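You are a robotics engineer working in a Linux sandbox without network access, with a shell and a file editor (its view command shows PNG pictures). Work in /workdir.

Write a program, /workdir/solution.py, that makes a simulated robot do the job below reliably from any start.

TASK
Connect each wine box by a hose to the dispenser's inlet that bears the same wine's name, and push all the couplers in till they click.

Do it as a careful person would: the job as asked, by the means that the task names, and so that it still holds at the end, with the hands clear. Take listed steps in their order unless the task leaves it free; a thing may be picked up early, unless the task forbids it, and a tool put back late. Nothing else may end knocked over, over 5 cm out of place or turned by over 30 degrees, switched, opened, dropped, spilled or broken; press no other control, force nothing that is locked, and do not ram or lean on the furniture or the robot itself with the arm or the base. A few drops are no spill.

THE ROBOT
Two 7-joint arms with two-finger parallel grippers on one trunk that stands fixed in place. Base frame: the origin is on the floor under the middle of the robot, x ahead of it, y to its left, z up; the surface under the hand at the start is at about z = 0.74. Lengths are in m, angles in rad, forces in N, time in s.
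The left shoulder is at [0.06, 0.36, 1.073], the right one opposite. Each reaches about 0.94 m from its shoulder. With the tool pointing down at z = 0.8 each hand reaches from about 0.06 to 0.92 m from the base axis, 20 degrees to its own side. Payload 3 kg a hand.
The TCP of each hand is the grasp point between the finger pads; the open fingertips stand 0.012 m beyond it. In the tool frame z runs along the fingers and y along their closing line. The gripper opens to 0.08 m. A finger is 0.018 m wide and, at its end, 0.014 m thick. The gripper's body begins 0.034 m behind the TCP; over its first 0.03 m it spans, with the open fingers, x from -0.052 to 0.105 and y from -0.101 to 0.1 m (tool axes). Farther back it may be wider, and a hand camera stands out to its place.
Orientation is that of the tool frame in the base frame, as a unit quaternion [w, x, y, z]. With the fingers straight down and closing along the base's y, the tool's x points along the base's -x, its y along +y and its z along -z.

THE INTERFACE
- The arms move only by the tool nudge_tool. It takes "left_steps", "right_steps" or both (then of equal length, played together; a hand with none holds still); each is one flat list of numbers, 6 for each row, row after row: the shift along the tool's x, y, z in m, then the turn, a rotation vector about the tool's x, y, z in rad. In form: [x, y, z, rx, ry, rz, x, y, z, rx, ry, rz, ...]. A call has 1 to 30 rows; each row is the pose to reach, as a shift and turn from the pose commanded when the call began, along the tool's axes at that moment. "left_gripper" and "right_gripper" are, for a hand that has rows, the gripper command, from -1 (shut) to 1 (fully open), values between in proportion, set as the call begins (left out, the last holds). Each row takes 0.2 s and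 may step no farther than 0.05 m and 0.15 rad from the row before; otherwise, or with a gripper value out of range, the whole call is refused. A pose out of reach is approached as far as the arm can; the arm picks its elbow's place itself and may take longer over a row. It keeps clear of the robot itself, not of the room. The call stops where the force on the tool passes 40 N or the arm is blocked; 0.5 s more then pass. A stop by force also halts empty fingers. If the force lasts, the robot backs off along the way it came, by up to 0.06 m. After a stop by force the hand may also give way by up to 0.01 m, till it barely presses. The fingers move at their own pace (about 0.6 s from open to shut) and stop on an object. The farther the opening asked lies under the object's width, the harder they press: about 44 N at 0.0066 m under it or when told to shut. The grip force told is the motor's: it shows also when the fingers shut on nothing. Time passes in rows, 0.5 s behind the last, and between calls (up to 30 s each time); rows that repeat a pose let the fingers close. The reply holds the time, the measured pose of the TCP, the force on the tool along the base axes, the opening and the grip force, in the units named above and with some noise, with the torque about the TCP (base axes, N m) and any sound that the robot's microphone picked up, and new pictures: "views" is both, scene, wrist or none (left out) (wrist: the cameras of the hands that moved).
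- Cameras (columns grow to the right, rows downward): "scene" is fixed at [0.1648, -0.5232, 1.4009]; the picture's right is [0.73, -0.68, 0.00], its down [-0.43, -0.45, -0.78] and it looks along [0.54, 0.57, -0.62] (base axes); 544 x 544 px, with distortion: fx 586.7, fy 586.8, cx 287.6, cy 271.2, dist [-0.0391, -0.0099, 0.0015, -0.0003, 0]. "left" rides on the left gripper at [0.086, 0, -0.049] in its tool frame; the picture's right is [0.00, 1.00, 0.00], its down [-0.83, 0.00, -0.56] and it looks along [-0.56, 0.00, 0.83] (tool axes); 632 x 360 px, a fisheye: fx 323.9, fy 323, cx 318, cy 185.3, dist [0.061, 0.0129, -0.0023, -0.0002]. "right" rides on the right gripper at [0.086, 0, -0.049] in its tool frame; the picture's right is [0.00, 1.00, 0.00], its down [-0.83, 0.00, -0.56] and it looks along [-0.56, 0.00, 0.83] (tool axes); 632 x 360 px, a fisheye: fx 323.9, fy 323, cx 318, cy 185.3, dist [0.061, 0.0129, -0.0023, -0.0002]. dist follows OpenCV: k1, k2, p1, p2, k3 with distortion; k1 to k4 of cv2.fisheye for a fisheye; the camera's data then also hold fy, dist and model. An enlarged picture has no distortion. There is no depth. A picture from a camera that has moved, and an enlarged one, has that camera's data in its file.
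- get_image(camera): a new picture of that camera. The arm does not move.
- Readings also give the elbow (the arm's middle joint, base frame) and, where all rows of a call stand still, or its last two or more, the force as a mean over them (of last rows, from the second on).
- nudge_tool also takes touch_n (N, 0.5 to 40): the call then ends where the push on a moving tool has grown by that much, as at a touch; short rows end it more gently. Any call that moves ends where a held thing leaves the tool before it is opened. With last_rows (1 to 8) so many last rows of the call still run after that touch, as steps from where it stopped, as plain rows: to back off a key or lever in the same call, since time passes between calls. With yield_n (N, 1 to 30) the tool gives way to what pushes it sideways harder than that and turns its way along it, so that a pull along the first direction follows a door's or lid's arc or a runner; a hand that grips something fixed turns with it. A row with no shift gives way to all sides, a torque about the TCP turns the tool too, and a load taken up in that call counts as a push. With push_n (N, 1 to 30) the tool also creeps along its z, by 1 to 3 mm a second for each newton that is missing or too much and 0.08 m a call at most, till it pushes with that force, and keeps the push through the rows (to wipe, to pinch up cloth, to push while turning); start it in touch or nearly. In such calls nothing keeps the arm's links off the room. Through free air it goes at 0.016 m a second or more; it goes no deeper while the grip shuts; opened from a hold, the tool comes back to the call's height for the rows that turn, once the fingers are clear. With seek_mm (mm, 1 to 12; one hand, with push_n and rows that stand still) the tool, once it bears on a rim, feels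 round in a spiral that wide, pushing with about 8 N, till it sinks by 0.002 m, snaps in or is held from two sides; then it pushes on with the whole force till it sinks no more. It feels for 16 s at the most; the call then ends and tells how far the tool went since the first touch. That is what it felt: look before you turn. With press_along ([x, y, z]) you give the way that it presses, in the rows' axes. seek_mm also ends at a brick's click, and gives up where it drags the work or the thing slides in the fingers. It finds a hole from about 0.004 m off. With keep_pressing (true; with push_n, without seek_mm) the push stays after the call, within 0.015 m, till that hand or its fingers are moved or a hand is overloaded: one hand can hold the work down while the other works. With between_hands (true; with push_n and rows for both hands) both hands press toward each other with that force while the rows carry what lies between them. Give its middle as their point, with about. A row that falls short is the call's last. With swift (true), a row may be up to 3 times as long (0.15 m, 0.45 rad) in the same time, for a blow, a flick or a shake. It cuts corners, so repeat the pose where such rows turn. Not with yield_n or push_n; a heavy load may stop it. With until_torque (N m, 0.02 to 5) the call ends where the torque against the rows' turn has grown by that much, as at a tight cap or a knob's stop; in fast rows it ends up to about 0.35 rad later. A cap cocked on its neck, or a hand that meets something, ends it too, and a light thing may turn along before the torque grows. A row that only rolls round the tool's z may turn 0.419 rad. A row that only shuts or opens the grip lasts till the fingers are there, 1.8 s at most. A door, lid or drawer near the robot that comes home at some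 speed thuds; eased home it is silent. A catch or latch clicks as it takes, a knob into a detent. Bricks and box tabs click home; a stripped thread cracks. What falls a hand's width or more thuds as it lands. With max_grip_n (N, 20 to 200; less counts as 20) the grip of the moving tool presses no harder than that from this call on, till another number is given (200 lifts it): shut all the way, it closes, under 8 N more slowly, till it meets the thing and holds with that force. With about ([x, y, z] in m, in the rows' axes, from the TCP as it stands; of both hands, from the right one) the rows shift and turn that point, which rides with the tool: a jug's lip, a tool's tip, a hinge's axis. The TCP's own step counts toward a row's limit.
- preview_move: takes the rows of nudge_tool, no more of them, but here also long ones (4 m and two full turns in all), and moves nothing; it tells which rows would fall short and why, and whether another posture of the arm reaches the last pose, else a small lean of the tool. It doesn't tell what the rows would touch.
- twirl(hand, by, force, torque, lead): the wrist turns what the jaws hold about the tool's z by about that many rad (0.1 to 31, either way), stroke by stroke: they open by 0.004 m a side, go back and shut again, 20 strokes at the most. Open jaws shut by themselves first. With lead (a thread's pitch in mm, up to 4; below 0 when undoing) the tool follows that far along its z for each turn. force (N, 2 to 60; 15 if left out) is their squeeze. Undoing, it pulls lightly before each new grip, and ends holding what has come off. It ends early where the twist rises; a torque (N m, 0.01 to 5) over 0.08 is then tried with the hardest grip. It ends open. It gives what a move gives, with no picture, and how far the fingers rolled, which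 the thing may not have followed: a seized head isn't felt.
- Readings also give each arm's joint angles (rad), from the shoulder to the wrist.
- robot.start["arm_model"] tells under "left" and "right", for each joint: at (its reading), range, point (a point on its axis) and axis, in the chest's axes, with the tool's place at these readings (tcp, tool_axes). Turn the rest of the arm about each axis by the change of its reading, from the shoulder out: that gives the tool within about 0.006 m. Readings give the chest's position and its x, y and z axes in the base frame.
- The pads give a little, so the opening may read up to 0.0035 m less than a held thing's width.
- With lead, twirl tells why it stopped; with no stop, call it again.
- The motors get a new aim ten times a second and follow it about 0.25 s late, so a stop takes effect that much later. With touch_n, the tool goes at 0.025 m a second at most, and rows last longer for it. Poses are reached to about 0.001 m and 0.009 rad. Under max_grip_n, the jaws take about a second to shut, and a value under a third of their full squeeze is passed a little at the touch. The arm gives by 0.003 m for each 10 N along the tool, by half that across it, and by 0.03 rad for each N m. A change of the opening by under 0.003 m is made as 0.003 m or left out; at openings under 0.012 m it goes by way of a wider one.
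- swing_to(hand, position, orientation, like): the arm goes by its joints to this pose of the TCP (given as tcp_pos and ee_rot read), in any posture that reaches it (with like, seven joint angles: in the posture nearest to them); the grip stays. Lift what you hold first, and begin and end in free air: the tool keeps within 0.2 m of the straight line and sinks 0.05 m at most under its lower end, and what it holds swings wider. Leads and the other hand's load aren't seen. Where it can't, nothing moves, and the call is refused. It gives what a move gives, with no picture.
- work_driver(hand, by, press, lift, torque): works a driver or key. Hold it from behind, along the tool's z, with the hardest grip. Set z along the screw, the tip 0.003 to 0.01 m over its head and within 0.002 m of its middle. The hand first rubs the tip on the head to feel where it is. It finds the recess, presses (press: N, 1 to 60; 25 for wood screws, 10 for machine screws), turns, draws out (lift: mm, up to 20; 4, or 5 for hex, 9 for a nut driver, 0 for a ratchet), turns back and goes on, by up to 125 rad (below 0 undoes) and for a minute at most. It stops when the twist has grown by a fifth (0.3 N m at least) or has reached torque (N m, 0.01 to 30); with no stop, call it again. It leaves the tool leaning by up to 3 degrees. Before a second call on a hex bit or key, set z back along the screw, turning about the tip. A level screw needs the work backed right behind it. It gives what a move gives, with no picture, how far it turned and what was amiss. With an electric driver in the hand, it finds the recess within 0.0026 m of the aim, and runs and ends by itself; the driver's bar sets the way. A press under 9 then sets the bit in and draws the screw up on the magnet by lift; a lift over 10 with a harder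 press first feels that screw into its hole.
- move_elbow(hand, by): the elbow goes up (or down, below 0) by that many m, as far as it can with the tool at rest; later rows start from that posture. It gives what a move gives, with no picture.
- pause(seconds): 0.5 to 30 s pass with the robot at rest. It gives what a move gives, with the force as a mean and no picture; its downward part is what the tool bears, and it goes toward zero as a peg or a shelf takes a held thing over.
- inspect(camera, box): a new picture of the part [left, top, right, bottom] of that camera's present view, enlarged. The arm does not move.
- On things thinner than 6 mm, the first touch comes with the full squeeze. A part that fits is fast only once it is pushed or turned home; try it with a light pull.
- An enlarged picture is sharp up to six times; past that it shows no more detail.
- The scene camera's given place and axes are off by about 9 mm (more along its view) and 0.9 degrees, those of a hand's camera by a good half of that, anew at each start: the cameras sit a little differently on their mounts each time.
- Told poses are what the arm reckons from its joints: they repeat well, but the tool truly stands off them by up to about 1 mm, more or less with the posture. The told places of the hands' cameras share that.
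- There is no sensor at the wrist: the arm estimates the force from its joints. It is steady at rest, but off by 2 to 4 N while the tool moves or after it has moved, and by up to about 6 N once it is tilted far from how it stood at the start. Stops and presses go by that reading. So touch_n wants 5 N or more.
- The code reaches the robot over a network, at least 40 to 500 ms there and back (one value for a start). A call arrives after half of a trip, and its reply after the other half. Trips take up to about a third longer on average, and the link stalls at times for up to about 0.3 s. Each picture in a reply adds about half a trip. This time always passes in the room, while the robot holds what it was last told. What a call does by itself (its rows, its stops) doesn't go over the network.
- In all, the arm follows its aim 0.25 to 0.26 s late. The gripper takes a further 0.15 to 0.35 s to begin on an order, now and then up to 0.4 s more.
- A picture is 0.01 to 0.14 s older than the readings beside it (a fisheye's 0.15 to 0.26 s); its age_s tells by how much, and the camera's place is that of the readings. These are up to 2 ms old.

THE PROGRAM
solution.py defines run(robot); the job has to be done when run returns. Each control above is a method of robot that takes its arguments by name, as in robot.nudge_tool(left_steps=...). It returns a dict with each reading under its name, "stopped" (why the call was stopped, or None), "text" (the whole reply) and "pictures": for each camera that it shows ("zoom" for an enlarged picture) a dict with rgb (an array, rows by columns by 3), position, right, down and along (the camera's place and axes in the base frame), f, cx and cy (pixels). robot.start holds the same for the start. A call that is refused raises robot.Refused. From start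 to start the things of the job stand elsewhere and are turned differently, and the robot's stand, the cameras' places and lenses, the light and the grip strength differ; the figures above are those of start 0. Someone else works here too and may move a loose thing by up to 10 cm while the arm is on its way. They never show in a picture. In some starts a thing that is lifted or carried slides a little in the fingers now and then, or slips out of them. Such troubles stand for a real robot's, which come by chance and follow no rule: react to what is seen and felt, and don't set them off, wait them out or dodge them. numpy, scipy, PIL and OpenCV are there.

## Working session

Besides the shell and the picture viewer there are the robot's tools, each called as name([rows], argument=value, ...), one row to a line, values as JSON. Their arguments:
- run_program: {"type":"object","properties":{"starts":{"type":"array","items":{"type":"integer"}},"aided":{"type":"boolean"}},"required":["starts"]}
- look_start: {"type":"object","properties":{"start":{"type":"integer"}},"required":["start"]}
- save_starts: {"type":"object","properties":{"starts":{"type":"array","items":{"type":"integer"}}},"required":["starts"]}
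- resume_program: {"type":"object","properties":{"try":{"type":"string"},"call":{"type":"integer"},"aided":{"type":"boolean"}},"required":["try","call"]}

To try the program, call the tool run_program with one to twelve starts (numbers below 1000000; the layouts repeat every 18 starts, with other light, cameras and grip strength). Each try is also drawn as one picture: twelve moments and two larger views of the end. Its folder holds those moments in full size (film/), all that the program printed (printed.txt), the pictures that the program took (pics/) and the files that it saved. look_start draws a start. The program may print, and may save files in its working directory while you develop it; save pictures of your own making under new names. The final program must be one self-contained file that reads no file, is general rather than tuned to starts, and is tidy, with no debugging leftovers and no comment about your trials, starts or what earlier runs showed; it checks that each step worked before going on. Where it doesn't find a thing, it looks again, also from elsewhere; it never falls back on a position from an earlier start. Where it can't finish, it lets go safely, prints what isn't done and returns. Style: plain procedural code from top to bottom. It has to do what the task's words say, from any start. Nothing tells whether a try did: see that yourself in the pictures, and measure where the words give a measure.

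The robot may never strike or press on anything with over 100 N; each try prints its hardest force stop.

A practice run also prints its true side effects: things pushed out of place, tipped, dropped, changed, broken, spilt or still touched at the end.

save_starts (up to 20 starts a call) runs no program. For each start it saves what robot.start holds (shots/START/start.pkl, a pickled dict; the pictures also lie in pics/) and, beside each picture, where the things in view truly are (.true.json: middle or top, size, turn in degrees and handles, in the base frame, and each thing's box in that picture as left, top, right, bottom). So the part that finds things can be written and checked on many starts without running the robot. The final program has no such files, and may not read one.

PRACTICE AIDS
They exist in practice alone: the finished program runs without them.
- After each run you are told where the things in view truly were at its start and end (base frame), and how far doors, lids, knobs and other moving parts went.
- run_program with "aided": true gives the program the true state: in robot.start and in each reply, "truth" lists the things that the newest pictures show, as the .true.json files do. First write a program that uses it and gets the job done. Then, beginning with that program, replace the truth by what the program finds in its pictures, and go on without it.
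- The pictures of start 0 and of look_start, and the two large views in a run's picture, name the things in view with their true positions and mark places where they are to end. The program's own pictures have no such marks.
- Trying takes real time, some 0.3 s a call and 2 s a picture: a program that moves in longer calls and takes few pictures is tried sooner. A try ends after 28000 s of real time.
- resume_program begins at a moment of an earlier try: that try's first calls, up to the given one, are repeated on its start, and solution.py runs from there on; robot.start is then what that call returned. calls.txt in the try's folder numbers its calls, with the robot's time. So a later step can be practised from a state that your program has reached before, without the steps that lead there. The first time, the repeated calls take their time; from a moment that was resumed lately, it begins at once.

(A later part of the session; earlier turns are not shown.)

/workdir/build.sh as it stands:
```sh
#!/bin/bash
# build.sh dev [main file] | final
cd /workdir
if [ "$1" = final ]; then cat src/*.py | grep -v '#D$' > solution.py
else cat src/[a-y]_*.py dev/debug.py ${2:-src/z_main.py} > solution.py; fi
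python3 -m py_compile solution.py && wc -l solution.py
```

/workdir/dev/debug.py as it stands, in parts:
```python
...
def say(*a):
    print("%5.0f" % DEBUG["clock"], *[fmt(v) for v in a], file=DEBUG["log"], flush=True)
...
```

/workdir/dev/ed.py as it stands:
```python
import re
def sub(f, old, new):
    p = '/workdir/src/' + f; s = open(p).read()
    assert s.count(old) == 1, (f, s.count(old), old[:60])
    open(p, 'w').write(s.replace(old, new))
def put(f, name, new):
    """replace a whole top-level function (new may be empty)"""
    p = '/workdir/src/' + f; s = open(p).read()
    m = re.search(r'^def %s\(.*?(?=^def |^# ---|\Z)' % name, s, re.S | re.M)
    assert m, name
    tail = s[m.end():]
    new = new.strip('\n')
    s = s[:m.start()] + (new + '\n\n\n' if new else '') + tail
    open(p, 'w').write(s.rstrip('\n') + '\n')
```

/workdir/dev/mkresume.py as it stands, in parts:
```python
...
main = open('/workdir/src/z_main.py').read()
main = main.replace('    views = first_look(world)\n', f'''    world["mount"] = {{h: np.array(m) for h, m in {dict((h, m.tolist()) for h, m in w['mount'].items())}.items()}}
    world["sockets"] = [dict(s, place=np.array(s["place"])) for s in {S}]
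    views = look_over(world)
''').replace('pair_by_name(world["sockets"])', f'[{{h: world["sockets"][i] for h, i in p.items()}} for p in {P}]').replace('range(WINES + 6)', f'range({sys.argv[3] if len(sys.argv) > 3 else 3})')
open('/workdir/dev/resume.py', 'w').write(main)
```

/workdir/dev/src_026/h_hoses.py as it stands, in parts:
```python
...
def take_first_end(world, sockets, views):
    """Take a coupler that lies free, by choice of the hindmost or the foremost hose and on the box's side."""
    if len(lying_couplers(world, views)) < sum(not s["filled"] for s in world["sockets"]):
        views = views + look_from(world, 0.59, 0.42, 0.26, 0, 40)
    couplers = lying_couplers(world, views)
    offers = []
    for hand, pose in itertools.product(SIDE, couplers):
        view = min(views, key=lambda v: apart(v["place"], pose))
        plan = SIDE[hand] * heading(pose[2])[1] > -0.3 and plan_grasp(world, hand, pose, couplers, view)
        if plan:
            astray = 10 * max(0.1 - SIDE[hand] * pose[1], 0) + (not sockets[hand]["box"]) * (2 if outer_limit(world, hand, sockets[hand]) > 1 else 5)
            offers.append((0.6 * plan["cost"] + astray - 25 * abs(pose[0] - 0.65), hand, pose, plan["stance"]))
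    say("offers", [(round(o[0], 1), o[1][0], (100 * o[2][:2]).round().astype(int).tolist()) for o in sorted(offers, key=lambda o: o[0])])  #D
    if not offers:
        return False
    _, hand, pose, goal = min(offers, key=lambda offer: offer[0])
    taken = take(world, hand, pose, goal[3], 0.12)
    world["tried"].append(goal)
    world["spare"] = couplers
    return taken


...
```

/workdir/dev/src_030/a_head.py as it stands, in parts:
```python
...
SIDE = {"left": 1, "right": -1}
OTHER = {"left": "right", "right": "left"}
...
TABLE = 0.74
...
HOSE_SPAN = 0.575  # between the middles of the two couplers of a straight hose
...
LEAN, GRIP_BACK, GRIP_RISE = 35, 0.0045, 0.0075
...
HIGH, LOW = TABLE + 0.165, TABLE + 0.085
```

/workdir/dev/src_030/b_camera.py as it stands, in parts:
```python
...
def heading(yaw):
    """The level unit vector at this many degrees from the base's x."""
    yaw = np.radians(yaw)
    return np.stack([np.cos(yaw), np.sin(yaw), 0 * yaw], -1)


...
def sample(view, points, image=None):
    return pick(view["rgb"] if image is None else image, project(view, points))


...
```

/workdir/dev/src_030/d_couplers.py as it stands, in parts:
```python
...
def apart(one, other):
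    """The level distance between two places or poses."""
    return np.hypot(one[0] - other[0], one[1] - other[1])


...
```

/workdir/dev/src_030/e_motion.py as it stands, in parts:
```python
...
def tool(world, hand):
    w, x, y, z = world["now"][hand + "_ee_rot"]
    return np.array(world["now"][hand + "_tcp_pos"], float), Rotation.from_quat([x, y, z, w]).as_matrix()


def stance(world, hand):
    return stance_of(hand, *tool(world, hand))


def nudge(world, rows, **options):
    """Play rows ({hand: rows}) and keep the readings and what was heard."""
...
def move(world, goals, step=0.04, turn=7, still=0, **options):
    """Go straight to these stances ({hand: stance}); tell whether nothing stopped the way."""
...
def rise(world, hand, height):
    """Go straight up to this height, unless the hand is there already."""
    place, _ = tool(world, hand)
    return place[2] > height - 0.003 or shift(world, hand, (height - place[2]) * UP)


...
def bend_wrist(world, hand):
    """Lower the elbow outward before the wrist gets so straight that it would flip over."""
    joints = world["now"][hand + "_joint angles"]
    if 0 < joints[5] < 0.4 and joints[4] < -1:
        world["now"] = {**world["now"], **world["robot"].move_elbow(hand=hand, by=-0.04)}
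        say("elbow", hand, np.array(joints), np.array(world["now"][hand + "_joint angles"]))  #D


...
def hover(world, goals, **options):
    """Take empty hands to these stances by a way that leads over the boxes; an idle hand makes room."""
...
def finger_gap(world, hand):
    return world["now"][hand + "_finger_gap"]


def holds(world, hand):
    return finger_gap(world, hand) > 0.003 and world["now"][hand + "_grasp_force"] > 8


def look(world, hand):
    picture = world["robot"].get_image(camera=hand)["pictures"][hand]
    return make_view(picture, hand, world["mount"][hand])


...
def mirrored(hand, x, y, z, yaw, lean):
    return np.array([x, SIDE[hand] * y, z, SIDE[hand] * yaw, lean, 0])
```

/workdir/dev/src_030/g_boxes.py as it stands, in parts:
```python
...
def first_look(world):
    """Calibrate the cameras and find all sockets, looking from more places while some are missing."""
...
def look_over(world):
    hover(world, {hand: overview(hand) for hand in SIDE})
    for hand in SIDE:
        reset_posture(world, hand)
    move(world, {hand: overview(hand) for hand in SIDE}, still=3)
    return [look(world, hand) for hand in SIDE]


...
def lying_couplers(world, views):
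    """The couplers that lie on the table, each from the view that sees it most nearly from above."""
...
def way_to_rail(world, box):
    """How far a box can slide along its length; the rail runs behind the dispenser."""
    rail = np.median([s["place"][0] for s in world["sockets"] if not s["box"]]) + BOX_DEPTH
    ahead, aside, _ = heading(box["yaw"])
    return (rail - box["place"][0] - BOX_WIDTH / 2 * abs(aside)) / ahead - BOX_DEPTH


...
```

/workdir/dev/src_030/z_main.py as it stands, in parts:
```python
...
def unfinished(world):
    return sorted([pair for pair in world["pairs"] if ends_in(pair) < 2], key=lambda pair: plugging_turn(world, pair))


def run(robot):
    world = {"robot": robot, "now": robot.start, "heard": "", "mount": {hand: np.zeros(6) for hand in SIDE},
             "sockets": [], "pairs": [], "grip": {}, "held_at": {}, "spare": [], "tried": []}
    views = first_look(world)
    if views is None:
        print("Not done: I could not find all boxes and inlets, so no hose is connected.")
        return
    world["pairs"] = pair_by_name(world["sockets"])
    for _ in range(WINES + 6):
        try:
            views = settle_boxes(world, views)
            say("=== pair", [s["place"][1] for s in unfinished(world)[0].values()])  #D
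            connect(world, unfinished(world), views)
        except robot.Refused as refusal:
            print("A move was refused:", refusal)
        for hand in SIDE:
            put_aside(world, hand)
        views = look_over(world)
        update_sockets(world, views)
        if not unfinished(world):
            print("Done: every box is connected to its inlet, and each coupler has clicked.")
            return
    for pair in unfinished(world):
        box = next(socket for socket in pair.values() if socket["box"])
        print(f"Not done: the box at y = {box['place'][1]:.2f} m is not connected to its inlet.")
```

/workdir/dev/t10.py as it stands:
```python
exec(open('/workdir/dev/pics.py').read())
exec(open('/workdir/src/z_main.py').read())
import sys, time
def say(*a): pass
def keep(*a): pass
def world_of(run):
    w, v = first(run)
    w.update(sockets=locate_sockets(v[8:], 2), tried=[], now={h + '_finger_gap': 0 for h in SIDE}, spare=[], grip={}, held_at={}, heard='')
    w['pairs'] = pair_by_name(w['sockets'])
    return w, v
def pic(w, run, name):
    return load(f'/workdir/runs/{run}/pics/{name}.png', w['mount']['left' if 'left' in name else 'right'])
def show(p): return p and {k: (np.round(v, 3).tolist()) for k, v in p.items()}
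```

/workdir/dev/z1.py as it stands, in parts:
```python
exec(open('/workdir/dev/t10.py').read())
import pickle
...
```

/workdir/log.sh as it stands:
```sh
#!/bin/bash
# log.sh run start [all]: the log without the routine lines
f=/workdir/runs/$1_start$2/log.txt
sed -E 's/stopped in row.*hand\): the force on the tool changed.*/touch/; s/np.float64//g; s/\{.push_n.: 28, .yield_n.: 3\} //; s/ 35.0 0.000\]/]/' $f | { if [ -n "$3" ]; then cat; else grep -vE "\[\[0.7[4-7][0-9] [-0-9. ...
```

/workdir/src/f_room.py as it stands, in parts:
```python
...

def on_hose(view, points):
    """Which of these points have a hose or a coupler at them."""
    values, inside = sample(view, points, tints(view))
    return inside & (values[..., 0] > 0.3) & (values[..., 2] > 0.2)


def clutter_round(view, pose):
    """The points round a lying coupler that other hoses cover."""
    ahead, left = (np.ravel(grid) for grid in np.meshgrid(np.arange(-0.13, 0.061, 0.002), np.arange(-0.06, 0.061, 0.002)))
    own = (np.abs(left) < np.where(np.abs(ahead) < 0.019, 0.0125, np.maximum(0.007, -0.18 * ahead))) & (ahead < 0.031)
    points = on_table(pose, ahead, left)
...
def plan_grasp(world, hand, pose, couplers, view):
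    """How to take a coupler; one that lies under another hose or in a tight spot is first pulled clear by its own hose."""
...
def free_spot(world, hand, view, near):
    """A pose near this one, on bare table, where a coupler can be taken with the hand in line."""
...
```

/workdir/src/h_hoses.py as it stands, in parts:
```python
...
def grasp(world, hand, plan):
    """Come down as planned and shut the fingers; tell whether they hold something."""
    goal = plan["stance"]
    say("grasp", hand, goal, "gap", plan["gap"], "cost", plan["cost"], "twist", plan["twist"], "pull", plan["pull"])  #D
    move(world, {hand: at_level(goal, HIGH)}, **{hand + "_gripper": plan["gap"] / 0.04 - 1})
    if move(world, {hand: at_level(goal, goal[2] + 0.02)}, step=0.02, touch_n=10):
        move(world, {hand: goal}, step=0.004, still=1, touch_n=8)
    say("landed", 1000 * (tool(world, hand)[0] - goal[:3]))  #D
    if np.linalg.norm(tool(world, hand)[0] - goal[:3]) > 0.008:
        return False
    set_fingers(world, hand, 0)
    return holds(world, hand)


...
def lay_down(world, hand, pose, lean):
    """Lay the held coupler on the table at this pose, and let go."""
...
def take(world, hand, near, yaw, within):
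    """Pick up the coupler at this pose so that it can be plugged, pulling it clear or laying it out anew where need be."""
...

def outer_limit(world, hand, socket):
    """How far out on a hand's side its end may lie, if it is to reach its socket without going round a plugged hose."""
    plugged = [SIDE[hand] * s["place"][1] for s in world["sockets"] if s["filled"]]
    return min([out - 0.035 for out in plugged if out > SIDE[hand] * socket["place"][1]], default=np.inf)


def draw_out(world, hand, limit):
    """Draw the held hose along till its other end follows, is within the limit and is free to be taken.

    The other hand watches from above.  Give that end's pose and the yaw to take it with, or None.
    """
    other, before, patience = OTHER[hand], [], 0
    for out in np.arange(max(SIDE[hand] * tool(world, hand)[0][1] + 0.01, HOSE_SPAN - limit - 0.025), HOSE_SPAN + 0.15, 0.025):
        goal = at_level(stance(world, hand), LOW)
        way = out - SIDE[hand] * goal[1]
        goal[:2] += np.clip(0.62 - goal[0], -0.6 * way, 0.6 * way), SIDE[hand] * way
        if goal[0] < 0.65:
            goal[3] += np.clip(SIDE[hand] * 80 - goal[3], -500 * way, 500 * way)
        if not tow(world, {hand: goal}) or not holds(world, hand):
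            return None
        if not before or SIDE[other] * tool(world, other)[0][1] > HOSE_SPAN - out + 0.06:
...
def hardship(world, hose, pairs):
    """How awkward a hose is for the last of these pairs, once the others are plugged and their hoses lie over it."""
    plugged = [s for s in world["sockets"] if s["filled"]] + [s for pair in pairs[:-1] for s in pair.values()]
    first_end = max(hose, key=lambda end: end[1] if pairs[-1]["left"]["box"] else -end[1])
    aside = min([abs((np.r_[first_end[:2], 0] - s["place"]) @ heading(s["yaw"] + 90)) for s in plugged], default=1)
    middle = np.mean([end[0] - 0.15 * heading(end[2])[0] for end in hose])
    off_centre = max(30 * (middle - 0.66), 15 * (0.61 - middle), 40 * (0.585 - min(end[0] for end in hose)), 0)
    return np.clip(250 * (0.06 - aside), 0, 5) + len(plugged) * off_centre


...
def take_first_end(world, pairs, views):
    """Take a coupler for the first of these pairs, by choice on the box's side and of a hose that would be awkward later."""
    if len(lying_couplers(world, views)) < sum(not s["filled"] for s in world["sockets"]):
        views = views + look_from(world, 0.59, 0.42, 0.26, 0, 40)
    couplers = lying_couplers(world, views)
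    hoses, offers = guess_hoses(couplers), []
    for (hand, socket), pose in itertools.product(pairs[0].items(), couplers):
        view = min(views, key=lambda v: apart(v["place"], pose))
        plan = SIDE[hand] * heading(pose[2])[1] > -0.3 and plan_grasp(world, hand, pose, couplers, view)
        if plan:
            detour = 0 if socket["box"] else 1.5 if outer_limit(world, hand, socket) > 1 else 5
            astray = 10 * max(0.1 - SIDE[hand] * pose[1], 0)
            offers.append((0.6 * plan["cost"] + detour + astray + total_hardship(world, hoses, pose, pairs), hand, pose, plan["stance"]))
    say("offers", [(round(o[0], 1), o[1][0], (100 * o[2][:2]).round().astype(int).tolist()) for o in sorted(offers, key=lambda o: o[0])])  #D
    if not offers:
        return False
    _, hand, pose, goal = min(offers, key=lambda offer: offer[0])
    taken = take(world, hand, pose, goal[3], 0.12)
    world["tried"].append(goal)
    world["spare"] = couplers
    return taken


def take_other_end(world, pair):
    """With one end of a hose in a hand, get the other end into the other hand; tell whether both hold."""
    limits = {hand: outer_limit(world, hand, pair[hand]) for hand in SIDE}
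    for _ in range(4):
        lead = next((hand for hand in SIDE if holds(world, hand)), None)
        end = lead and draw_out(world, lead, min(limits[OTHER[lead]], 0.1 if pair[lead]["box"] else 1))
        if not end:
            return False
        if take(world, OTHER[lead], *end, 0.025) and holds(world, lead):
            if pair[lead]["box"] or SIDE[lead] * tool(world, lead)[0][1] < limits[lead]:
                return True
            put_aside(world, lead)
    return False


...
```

View /tmp/m.png

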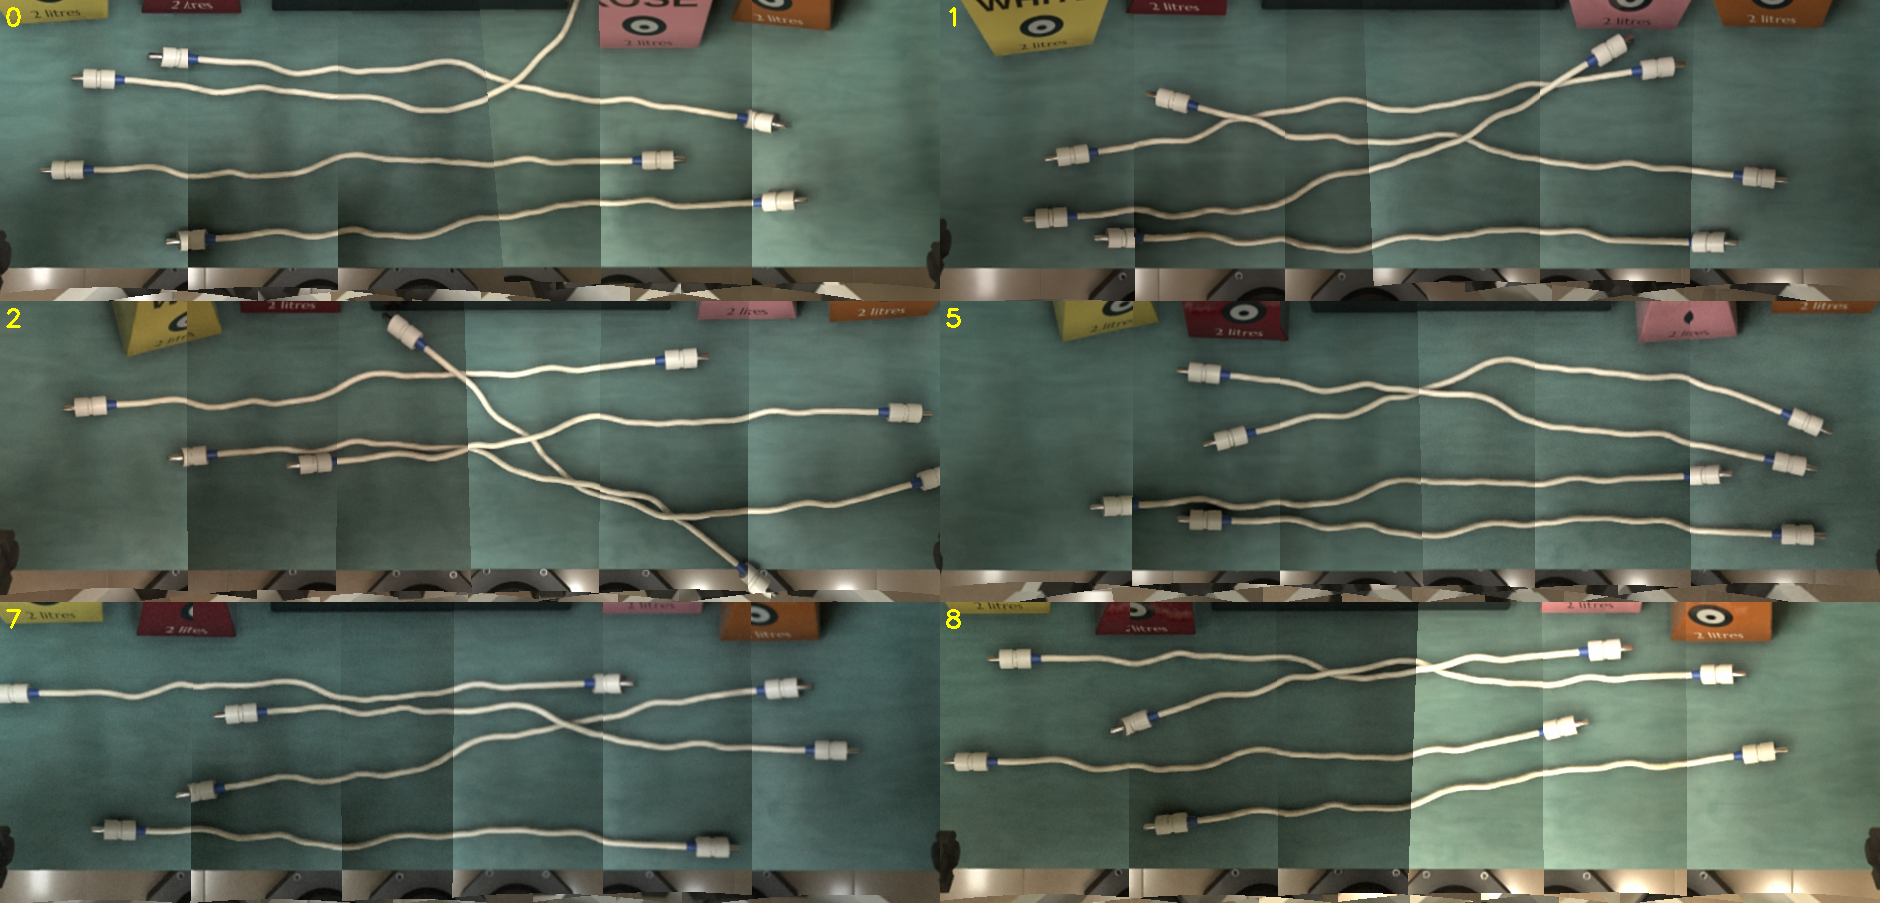

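```bash
cd /workdir && python3 - <<'E'
exec(open('dev/ed.py').read())
put('f_room.py','on_hose','''
def on_hose(view, points):
    """Which of these points have a hose or a coupler at them: something paler and warmer than its surroundings."""
    if "hoses" not in view:
        surroundings = cv2.medianBlur(view["rgb"].astype(np.uint8), 51)
        red, green, _ = np.moveaxis(np.log((view["rgb"] + 8) / (surroundings + 8.0)), -1, 0)
        view["hoses"] = np.float32((red > 0.17) & (red - green > 0.07))
    values, inside = sample(view, points, view["hoses"])
    return inside & (values > 0.5)
''')
E
./build.sh dev; ./log.sh 033 134 | head -50; echo; ./log.sh 033 128 | head -30; head -3 runs/033_start134/calls.txt
```

```text
1247 solution.py
   67 === pair [0.265 0.154]
   67 offers [(6.2 l [68 28]) (7.6 l [74 40]) (8.9 r [73 -31]) (10.3 r [75 -19]) (12.8 l [58 24]) (14.3 r [65 -35]) (19.0 l [64 44]) (2
   75 grasp left [0.680 0.270 0.756 93.0] gap 0.034 cost 0.761 twist -15.0 pull 0
  106 drawn to [0.620 0.475] moved [[0.701 -0.097 -84.0]] length [0.578] (1.5 0) [0.700 -1.9 -1.4]
  110 grasp right [0.701 -0.093 0.761 -64.0 42.0 0.000] gap 0.034 cost 5.9 twist 20.0 pull 0
  121    ! right [[0.702 -0.092 0.762 -64.1 42.3 0.249]] stopped in row 1 (right hand): the force on the tool passed its limit  [] []
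  123    ! right [[0.702 -0.093 0.905 -64.3 42.1 0.170]]  [heard: thud] []
  125 grasp right [0.680 -0.094 0.761 -83.0] gap 0.027 cost 6.5 twist 0.000 pull 0
  138 grip right tip [31.3 -0.634 -13.2] way [-1.3 0.648] match 0.634 free 16.9 gap 16.1
  154 grip right tip [32.2 -0.609 -13.6] way [-1.5 0.637] match 0.612 free 17.8 gap 16.1
  207 grip left tip [30.0 -0.329 -5.1] way [-0.161 7.9] match 0.501 free 15.5 gap 16.3
  218 push short -12.5 [1.3 24.9 1.8] [-26.0 0.600 4.0] heard: snap
  230 === pair [0.084 -0.181]
  230 offers [(0.600 r [65 -35]) (1.0 r [67 -15]) (5.6 l [58 24]) (6.1 l [64 44]) (6.8 l [78 50]) (7.0 r [78 2])]
  238 grasp right [0.650 -0.344 0.756 -81.0] gap 0.027 cost 0.270 twist 0.000 pull 0
  265 drawn to [0.620 -0.475] moved [[0.593 0.101 90.0]] length [0.577] (0.270 0) [-1.9 1.5 0.000]
  270 grasp left [0.594 0.096 0.756 93.0] gap 0.027 cost 0.270 twist 0.000 pull 0
  340 grip right tip [31.9 -0.181 -7.4] way [-0.536 1.1] match 0.629 free 17.6 gap 16.5
  365 === pair [-0.056 -0.311]
  365 offers [(6.0 l [78 50]) (7.8 r [67 -15]) (10.3 l [64 44])]
  371 grasp left [0.771 0.501 0.756 11.0] gap 0.045 cost 1.2 twist -20.0 pull 0
  397 drawn to [0.735 0.561] moved [[0.773 0.053 -67.0]] length [0.509] False [0.300 -0.800 0.700]
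  399 drawn to [0.720 0.586] moved [[0.774 0.076 -59.0]] length [0.512] False [0.300 -2.4 -0.400]
  404 drawn to [0.704 0.611] moved [[0.773 0.103 -54.0]] length [0.513] False [0.900 -2.6 -0.900]
  406 drawn to [0.690 0.636] moved [[0.765 0.121 -53.0]] length [0.520] False [1.5 -1.6 1.5]
  411 drawn to [0.660 0.686] moved [[0.668 0.197 -48.0]] length [0.489] False [1.1 -1.9 1.7]
  413 lay down left [0.650 0.579 30.0]
  431 === pair [-0.056 -0.311]
  436 offers [(11.3 l [65 59]) (13.3 r [67 19]) (14.9 r [67 -15]) (17.2 l [64 44])]
  440 grasp left [0.643 0.583 0.756 25.0] gap 0.027 cost 0.270 twist 0.000 pull 0
  476 lay down left [0.620 0.580 75.0]
  495 === pair [-0.055 -0.311]
  495 offers [(8.6 l [63 59]) (12.7 r [67 -15]) (15.0 l [64 44]) (17.0 r [68 9])]
  502 grasp left [0.622 0.581 0.756 61.0] gap 0.027 cost 0.270 twist 0.000 pull 0
  525 drawn to [0.620 0.616] moved [[0.675 0.085 -42.0]] length [0.534] False [0.600 -2.0 0.200]
  527 drawn to [0.620 0.641] moved [[0.666 0.080 -60.0]] length [0.563] (5.0 0.054) [0.900 -2.8 0.800]
  530 drawn to [0.620 0.666] moved [[0.663 0.095 -73.0]] length [0.573] (5.8 0.042) [0.200 -2.1 0.200]
  532 drawn to [0.620 0.691] moved [[0.665 0.121 -68.0]] length [0.572] (4.5 0) [-2.2 -2.4 -0.900]
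  536 grasp right [0.660 0.123 0.761 -49.0] gap 0.034 cost 5.2 twist 20.0 pull 0
  548 grip right tip [30.6 -0.923 -13.4] way [-1.7 0.489] match 0.693 free 16.3 gap 16.1
  548 lay down left [0.620 0.580 75.0]
  601 drawn to [0.620 -0.576] moved [[0.552 -0.001 93.0]] length [0.579] (3.0 0) [0.500 -0.100 2.7]
  605 drawn to [0.620 -0.601] moved [[0.546 -0.027 92.0]] length [0.579] (11.4 0.034) [0.700 0.000 2.7]
  608 drawn to [0.620 -0.626] moved [[0.544 -0.051 93.0]] length [0.579] (1.3 0) [0.700 -0.200 0.800]
  613 grasp left [0.550 -0.123 0.756 80.0] gap 0.034 cost 8.0 twist -15.0 pull 0.072
  627    ! left [[0.552 -0.156 0.757 80.1 35.0 -0.108]]  [] [far as the arm can: row 8 (row 8: the arm is stretched; short by 0.005 m a
  643 lay down right [0.620 -0.480 -75.0]
  658    ! right [[0.620 -0.476 0.763 -75.2 34.9 -0.134]] touch
  661    ! right [[0.619 -0.476 0.904 -75.3 34.9 -0.287]]  [heard: thud, thud] []
  667 === pair [-0.055 -0.311]

   65 === pair [0.179 0.054]
   65 offers [(10.1 l [65 28]) (11.7 r [52 -28]) (12.9 l [69 38]) (15.5 r [74 -21]) (17.4 r [69 -44]) (17.4 l [64 16]) (18.4 r [63 -47]
   72 grasp left [0.646 0.271 0.756 96.0] gap 0.027 cost 0.270 twist 0.000 pull 0
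  100 drawn to [0.620 0.475] moved [[0.559 -0.099 -106.0] [0.597 -0.321 -84.0] [0.690 -0.366 -81.0] [0.598 0.231 91.0]] length [0.577 0
  105 grasp right [0.560 -0.094 0.756 -137.0] gap 0.034 cost 3.9 twist -30.0 pull 0
  116    ! right [[0.560 -0.093 0.758 -136.6 35.2 0.414]] stopped in row 1 (right hand): the force on the tool passed its limit  [] []
  119 grasp right [0.559 -0.092 0.761 -111.0] gap 0.027 cost 9.3 twist 0.000 pull 0
  132 grip right tip [31.7 0.748 -10.7] way [1.8 1.8] match 0.588 free 17.3 gap 16.3
  147 grip right tip [31.4 -0.495 -10.7] way [1.3 1.8] match 0.608 free 17.0 gap 16.3
  220 === pair [-0.016 -0.276]
  224 offers [(22.0 r [68 -32]) (24.0 r [74 -19]) (24.6 r [66 -21]) (27.7 l [69 39]) (28.9 l [57 21])]
  229 grasp right [0.677 -0.320 0.756 -86.0] gap 0.027 cost 0.270 twist 0.000 pull 0
  260 drawn to [0.620 -0.557] moved [[0.655 0.016 93.0]] length [0.574] (0.270 0) [1.4 1.9 -1.6]
  265 grasp left [0.656 0.010 0.756 92.0] gap 0.027 cost 0.270 twist 0.000 pull 0
  353 === pair [-0.156 -0.409]
  353 offers [(11.2 r [74 -19]) (13.8 r [61 -15]) (14.7 l [69 39])]
  360 grasp right [0.729 -0.191 0.756 -38.0 42.0 0.000] gap 0.080 cost 4.1 twist 50.0 pull 0
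  373 grip gap 0.032
  373 lay down right [0.670 -0.195 -40.0]
  387 grasp right [0.667 -0.196 0.756 -100.0] gap 0.027 cost 0.270 twist 0.000 pull 0
  400 grip right tip [33.0 -0.985 -7.5] way [-1.1 -0.169] match 0.557 free 18.8 gap 16.6
  426 drawn to [0.620 -0.626] moved [[0.710 -0.055 80.0]] length [0.577] (9.0 0.028) [0.800 2.0 -2.5]
  428 drawn to [0.620 -0.651] moved [[0.703 -0.078 80.0]] length [0.578] (7.7 0) [0.600 1.9 -1.3]
  431 grasp left [0.697 -0.082 0.761 50.0] gap 0.045 cost 7.7 twist -30.0 pull 0
  443 grip left tip [32.7 4.1 -14.5] way [7.6 0.825] match 0.598 free 18.7 gap 16.6
  456 grip left tip [33.0 2.7 -10.5] way [5.4 8.0] match 0.543 free 17.9 gap 16.3
  464    ! left [[0.767 -0.155 0.805 -5.6 26.7 -6.0]]  [] [far as the arm can: row 2 (row 2: the arm is stretched; short by 0.0 m and 0
  464 push short -10.3 [-5.6 26.7 -6.0] [-18.4 6.9 4.9] 
  464    ! left [[0.769 -0.155 0.806 -5.6 26.8 -6.1]]  [] [far as the arm can: row 1 (row 1: the arm is stretched; short by 0.0 m and 0
  464 push short -11.4 [-5.6 26.8 -6.1] [-17.8 4.7 4.2] 
1 2.0 s nudge_tool
2 2.2 s get_image
3 2.6 s get_image
```

```bash
cd /workdir && grep -n " 6[4-8]\.[0-9] s" runs/033_start134/calls.txt | head; grep -n " 6[3-6]\.[0-9] s" runs/033_start128/calls.txt | head; cat dev/pics.py; cat dev/mont.py
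cat > dev/mkexp.py <<'E'
# mkexp.py RUN_startS body.py [nfilled]: a main that starts with a known world and runs the body
exec(open('/workdir/dev/t10.py').read())
run, body = sys.argv[1], open(sys.argv[2]).read()
n = int(sys.argv[3]) if len(sys.argv) > 3 else 0
w, v = world_of(run)
for s in w['sockets']:
    if s['box']: s['place'] = s['place'] + max(way_to_rail(w, s), 0) * heading(s['yaw'])
for p in unfinished(w)[:n]:
    for s in p.values(): s['filled'] = True
S = [dict(place=s['place'].round(4).tolist(), yaw=float(s['yaw']), box=bool(s['box']), filled=s['filled']) for s in w['sockets']]
P = [{h: [i for i, t in enumerate(w['sockets']) if t is s][0] for h, s in p.items()} for p in w['pairs']]
main = open('/workdir/src/z_main.py').read()
main = main[:main.index('    views = first_look(world)\n')] + f'''    world["mount"] = {{h: np.array(m) for h, m in {dict((h, m.tolist()) for h, m in w['mount'].items())}.items()}}
    world["sockets"] = [dict(s, place=np.array(s["place"])) for s in {S}]
    world["pairs"] = [{{h: world["sockets"][i] for h, i in p.items()}} for p in {P}]
    experiment(world)

''' + body
open('/workdir/dev/resume.py', 'w').write(main)
E
```

```text
29:29 65.9 s nudge_tool
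30:30 67.4 s nudge_tool
31:31 67.6 s get_image
32:32 67.9 s get_image
29:29 63.1 s nudge_tool
30:30 65.2 s nudge_tool
31:31 65.3 s get_image
32:32 65.5 s get_image
exec(open('/workdir/dev/data.py').read())
def load(f, mount=np.zeros(6)):
    j=json.load(open(f[:-4]+'.json')); j['rgb']=cv2.imread(f)[...,::-1]
    return make_view(j,'left' if 'left' in f else 'right',mount)
def first(run,n=12):
    fs=[f for f in sorted(glob.glob(f'/workdir/runs/{run}/pics/*.png')) if 'left' in f or 'right' in f][:n]
    views=[load(f) for f in fs]; world={"mount":{h:np.zeros(6) for h in SIDE}}
    calibrate(world,views); return world,views
import sys, glob, os
from PIL import Image
# mont.py out cols scale files...
out, cols, scale = sys.argv[1], int(sys.argv[2]), float(sys.argv[3])
ims=[Image.open(f).convert('RGB') for f in sys.argv[4:]]
ims=[i.resize((int(i.width*scale),int(i.height*scale)),Image.LANCZOS) for i in ims]
rows=[ims[i:i+cols] for i in range(0,len(ims),cols)]
W=max(sum(i.width for i in r) for r in rows); H=sum(max(i.height for i in r) for r in rows)
M=Image.new('RGB',(W,H)); y=0
for r in rows:
    x=0
    for i in r: M.paste(i,(x,y)); x+=i.width
    y+=max(i.height for i in r)
M.save(out)
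```

```bash
cd /workdir && cat > dev/x1.py <<'E'
def experiment(world):
    views = look_over(world)
    for hand, near in TARGETS:
        couplers = lying_couplers(world, views)
        pose = min(couplers, key=lambda c: apart(c, near))
        say("couplers", couplers)
        plan = plan_grasp(world, hand, pose, couplers, min(views, key=lambda v: apart(v["place"], pose)))
        if not plan or not take(world, hand, pose, plan["stance"][3], 0.1):
            say("not taken"); continue
        other = OTHER[hand]
        hover(world, {other: mirrored(other, 0.5, 0.45, HIGH + 0.1, -10, LEAN)})
        rise(world, hand, LOW)
        now = stance(world, hand)
        top = mirrored(hand, 0.72, 0.0, TABLE + 0.68, 0, 60)
        for share in (0.4, 0.7, 0.85, 1):
            bend_wrist(world, hand)
            ok = move(world, {hand: now + share * (top - now)}, step=0.025, turn=6, touch_n=14)
            say("up", ok, stance(world, hand), np.array(world["now"][hand + "_joint angles"]), world["now"][hand + "_ft_force"])
            world["robot"].get_image(camera="scene")
        for goal in (mirrored(hand, 0.70, -0.1, TABLE + 0.6, 0, 55), mirrored(hand, 0.66, 0.2, TABLE + 0.38, 40, 45), mirrored(hand, 0.63, 0.45, LOW, 80, LEAN)):
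            bend_wrist(world, hand)
            ok = move(world, {hand: goal}, step=0.025, turn=6)
            say("down", ok, stance(world, hand), np.array(world["now"][hand + "_joint angles"]))
            world["robot"].get_image(camera="scene")
        lay_down(world, hand, mirrored(hand, 0.63, 0.47, 0, 80, 0)[[0, 1, 3]], LEAN)
        views = look_over(world)
        world["robot"].get_image(camera="scene")
E
(echo 'TARGETS = [("left", (0.68, 0.28))]'; cat dev/x1.py) > /tmp/b.py; python3 dev/mkexp.py 033_start134 /tmp/b.py && ./build.sh dev dev/resume.py
```

```text
1258 solution.py
```

resume_program(try="033_start134", call=30)

```text
start 134: the program ran to its end; ended at 148 s after 37 calls; force stops 0; side effects: none; picture: runs/035_start134/film.png
truly, at the start (base frame, m): wine hose middle [0.613, -0.056, 0.744]; hose coupler middle [0.579, 0.239, 0.749], turned 7.0 degrees; hose coupler middle [0.65, -0.35, 0.749], turned 8.0 degrees; wine hose middle [0.645, 0.142, 0.744]; hose coupler middle [0.641, 0.438, 0.749], turned 0.0 degrees; hose coupler middle [0.674, -0.153, 0.749], turned 12.0 degrees; wine hose middle [0.72, -0.015, 0.745]; hose coupler middle [0.678, 0.276, 0.749], turned 18.0 degrees; hose coupler middle [0.726, -0.31, 0.749], turned 1.0 degrees; wine hose middle [0.74, 0.099, 0.745]; hose coupler middle [0.742, 0.396, 0.749], turned 1.0 degrees; hose coupler middle [0.75, -0.196, 0.749], turned 4.0 degrees; red wine box middle [0.853, 0.265, 0.807], turned -90.0 degrees; white wine box middle [0.875, 0.41, 0.807], turned -90.0 degrees; tawny wine box middle [0.847, -0.311, 0.807], turned -90.0 degrees; rose wine box middle [0.875, -0.18, 0.807], turned -90.0 degrees
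truly, at the end (base frame, m): wine hose middle [0.613, -0.056, 0.744]; hose coupler middle [0.579, 0.239, 0.749], turned 7.0 degrees; hose coupler middle [0.65, -0.35, 0.749], turned 8.0 degrees; wine hose middle [0.644, 0.139, 0.744]; hose coupler middle [0.642, 0.434, 0.749], turned -4.0 degrees; hose coupler middle [0.67, -0.157, 0.749], turned 7.0 degrees; wine hose middle [0.567, 0.186, 0.744]; hose coupler middle [0.631, 0.473, 0.749], turned -15.0 degrees; hose coupler middle [0.575, -0.103, 0.749], turned 16.0 degrees; wine hose middle [0.716, 0.101, 0.744]; hose coupler middle [0.742, 0.395, 0.749], turned 1.0 degrees; hose coupler middle [0.688, -0.194, 0.749], turned -3.0 degrees; rose wine box middle [0.875, -0.18, 0.807], turned -90.0 degrees; red wine box middle [0.876, 0.265, 0.807], turned -90.0 degrees; tawny wine box middle [0.876, -0.311, 0.807], turned -90.0 degrees; white wine box middle [0.875, 0.41, 0.807], turned -90.0 degrees
```

```bash
cd /workdir && cut -c1-150 runs/035_start134/log.txt; ls runs/035_start134/pics; python3 dev/mont.py /tmp/m.png 4 0.9 $(ls runs/035_start134/pics/*scene.png | tail -8)
```

```text
   70 couplers [[0.580 0.239 96.0] [0.679 0.275 108.0] [0.674 -0.150 -76.0] [0.750 -0.194 -86.0] [0.650 -0.351 -81.0] [0.727 -0.310 -89.0] [0.742 0.39
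   75 look down left [0.679 0.275 108.0] found [0.679 0.274 107.0]
   75 grasp left [0.680 0.270 0.756 92.0 35.0 0.000] gap 0.034 cost 0.845 twist -15.0 pull 0
   86 landed [0.315 -0.318 0.300]
   89 grip left tip [33.0 -1.7 -9.0] way [-1.3 -0.124] match 0.611 free 18.8 gap 16.5
  104 up True [0.695 0.162 1.1 55.2 44.8 -0.192] [-0.463 0.689 1.2 1.7 -1.4 1.6 -1.1] [0.100 -0.500 -0.900]
  113 up True [0.708 0.080 1.2 27.8 52.4 0.235] [-0.480 0.593 1.4 1.6 -1.5 1.4 -1.6] [1.9 -2.5 -2.4]
  118 up True [0.714 0.040 1.3 13.7 56.3 0.084] [-0.438 0.592 1.5 1.4 -1.5 1.3 -1.8] [1.9 -0.700 -1.5]
  123 up True [0.720 0.001 1.4 0.000 60.2 0.000] [-0.283 0.649 1.5 1.2 -1.5 1.2 -2.1] [0.800 -0.400 -1.1]
  125 down True [0.700 -0.100 1.3 -0.048 55.3 0.155] [0.023 0.750 1.3 1.1 -1.6 1.3 -2.0]
  129 down True [0.658 0.199 1.1 39.6 44.5 0.206] [-0.960 0.571 1.6 2.0 -1.4 1.3 -1.3]
  134 down True [0.630 0.449 0.825 79.9 35.1 0.051] [-0.995 0.874 1.1 2.1 -1.6 1.3 -0.773]
  134 lay down left [0.630 0.470 80.0]
  139    ! left [[0.629 0.466 0.760 80.4 35.0 -0.385]] stopped in row 14 (left hand): the force on the tool changed by as muc [] []
043_left.json
043_left.png
044_right.json
044_right.png
047_left.json
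047_left.png
055_zoom.json
055_zoom.png
060_scene.json
060_scene.png
063_scene.json
063_scene.png
065_scene.json
065_scene.png
067_scene.json
067_scene.png
069_scene.json
069_scene.png
071_scene.json
071_scene.png
073_scene.json
073_scene.png
081_left.json
081_left.png
082_right.json
082_right.png
083_scene.json
083_scene.png
```

View /tmp/m.png

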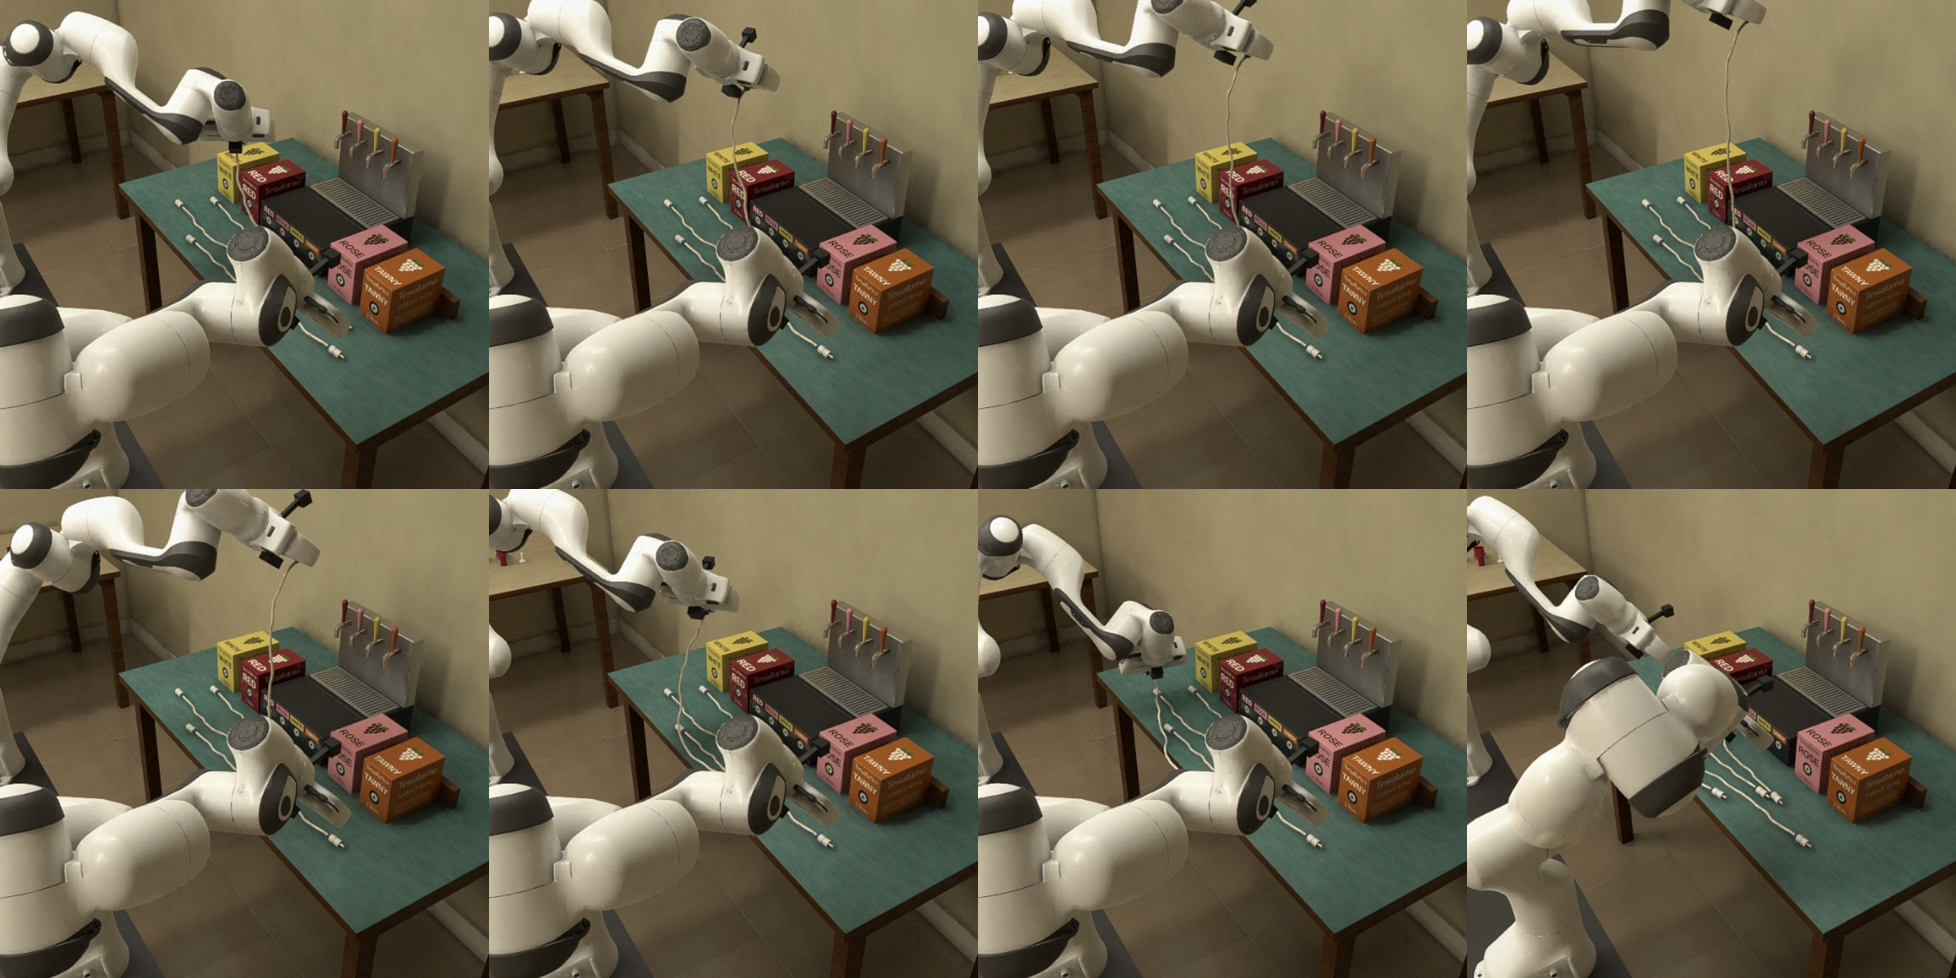

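```bash
cd /workdir && python3 dev/mont.py /tmp/m.png 2 1 runs/035_start134/pics/04[34]_*.png runs/035_start134/pics/08[12]_*.png
```

```text
(no output)
```

View /tmp/m.png

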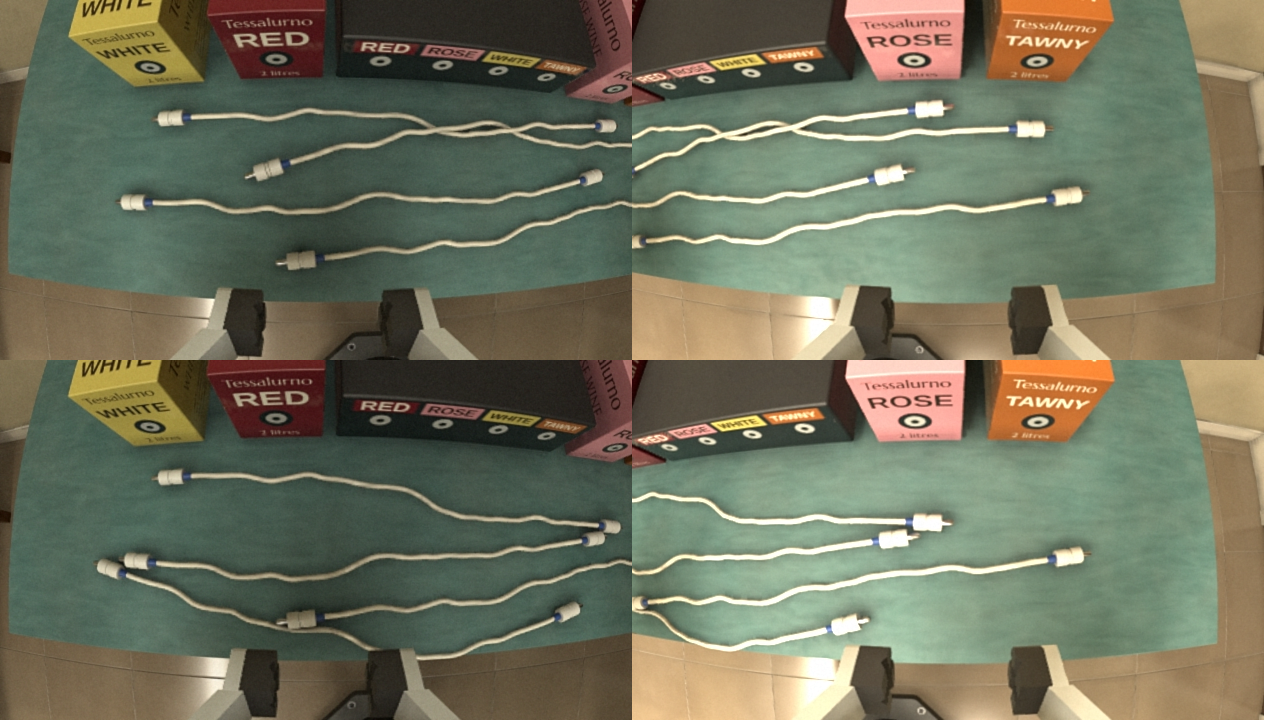

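```bash
cd /workdir && cp -r src dev/src_033 && python3 - <<'E'
exec(open('dev/ed.py').read())
put('h_hoses.py','outer_limit','''
def lay_out(world, hand):
    """Lift the held hose till it hangs free of all others, and lay it straight on top of them, its far end on bare table."""
    other, outward = OTHER[hand], SIDE[hand]
    rise(world, hand, HIGH)
    hover(world, {other: mirrored(other, 0.59, 0.36, HIGH + 0.08, 0, LEAN)}, **{other + "_gripper": 1.0})
    bend_wrist(world, hand)
    hangs = move(world, {hand: mirrored(hand, 0.73, -0.05, TABLE + HOSE_SPAN + 0.13, 0, 85)}, step=0.025, turn=6, touch_n=15)
    x, y, _ = free_spot(world, other, look(world, other), np.array([0.66, -0.06 * outward, -90 * outward]))
    world["robot"].get_image(camera="scene")  #D
    say("hangs", hangs, np.array(world["now"][hand + "_joint angles"]), "spot", x, y)  #D
    path = [(x + 0.06, -0.02, 0.6, 0, 85), (x + 0.05, 0.2, 0.52, 15, 70), (x + 0.01, 0.43, 0.3, 50, 50)] if hangs else []
    for ahead, out, height, yaw, lean in path + [((x + 0.62) / 2, 0.545, LOW - TABLE, 80, LEAN)]:
        bend_wrist(world, hand)
        move(world, {hand: mirrored(hand, ahead, outward * y + out, TABLE + height, yaw, lean)}, step=0.025, turn=6)
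        world["robot"].get_image(camera="scene")  #D
    return holds(world, hand)
''')
sub('h_hoses.py','''def draw_out(world, hand, limit):
    """Draw the held hose along till its other end follows, is within the limit and is free to be taken.''','''def draw_out(world, hand):
    """Draw the held hose along till its other end follows and is free to be taken.''')
sub('h_hoses.py','''np.arange(max(SIDE[hand] * tool(world, hand)[0][1] + 0.01, HOSE_SPAN - limit - 0.025), HOSE_SPAN + 0.15, 0.025)''','''np.arange(SIDE[hand] * tool(world, hand)[0][1], HOSE_SPAN + 0.1, 0.025)''')
put('h_hoses.py','take_other_end','''
def take_other_end(world):
    """With one end of a hose in a hand, get the other end into the other hand; tell whether both hold."""
    for _ in range(3):
        lead = next((hand for hand in SIDE if holds(world, hand)), None)
        end = lead and lay_out(world, lead) and draw_out(world, lead)
        if end and take(world, OTHER[lead], *end, 0.025) and holds(world, lead):
            return True
    return False
''')
sub('h_hoses.py','take_other_end(world, pair)\n','take_other_end(world)\n')
sub('h_hoses.py','''    first_end = max(hose, key=lambda end: end[1] if pairs[-1]["left"]["box"] else -end[1])
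    aside = min([abs((np.r_[first_end[:2], 0] - s["place"]) @ heading(s["yaw"] + 90)) for s in plugged], default=1)
''','''    aside = max(min([abs((np.r_[end[:2], 0] - s["place"]) @ heading(s["yaw"] + 90)) for s in plugged], default=1) for end in hose)
''')
sub('h_hoses.py','''            detour = 0 if socket["box"] else 1.5 if outer_limit(world, hand, socket) > 1 else 5
''','')
sub('h_hoses.py','''0.6 * plan["cost"] + detour + astray''','''0.6 * plan["cost"] + astray''')
sub('h_hoses.py','''    for (hand, socket), pose in itertools.product(pairs[0].items(), couplers):''','''    for hand, pose in itertools.product(SIDE, couplers):''')
sub('h_hoses.py','''by choice on the box's side and of a hose''','''by choice of a hose''')
# gentle closing
sub('h_hoses.py','''    set_fingers(world, hand, 0)
    return holds(world, hand)
''','''    set_fingers(world, hand, 0, max_grip_n=20)
    say("shut gently", finger_gap(world, hand), world["now"][hand + "_grasp_force"], world["now"][hand + "_ft_force"])  #D
    if holds(world, hand) and not 0.0195 < finger_gap(world, hand) < 0.026:
        set_fingers(world, hand, 0, max_grip_n=200)
        say("shut", finger_gap(world, hand), world["now"][hand + "_grasp_force"], world["now"][hand + "_ft_force"])  #D
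        return holds(world, hand)
    return False
''')
sub('h_hoses.py','''"""Come down as planned and shut the fingers; tell whether they hold something."""''','''"""Come down as planned and shut the fingers, gently at first; tell whether they hold one thing and no more."""''')
put('e_motion.py','set_fingers','''
def set_fingers(world, hand, gap, **options):
    nudge(world, {hand: np.zeros(6)}, **{hand + "_gripper": gap / 0.04 - 1}, **options)
''')
E
./build.sh dev
```

```text
1257 solution.py
```

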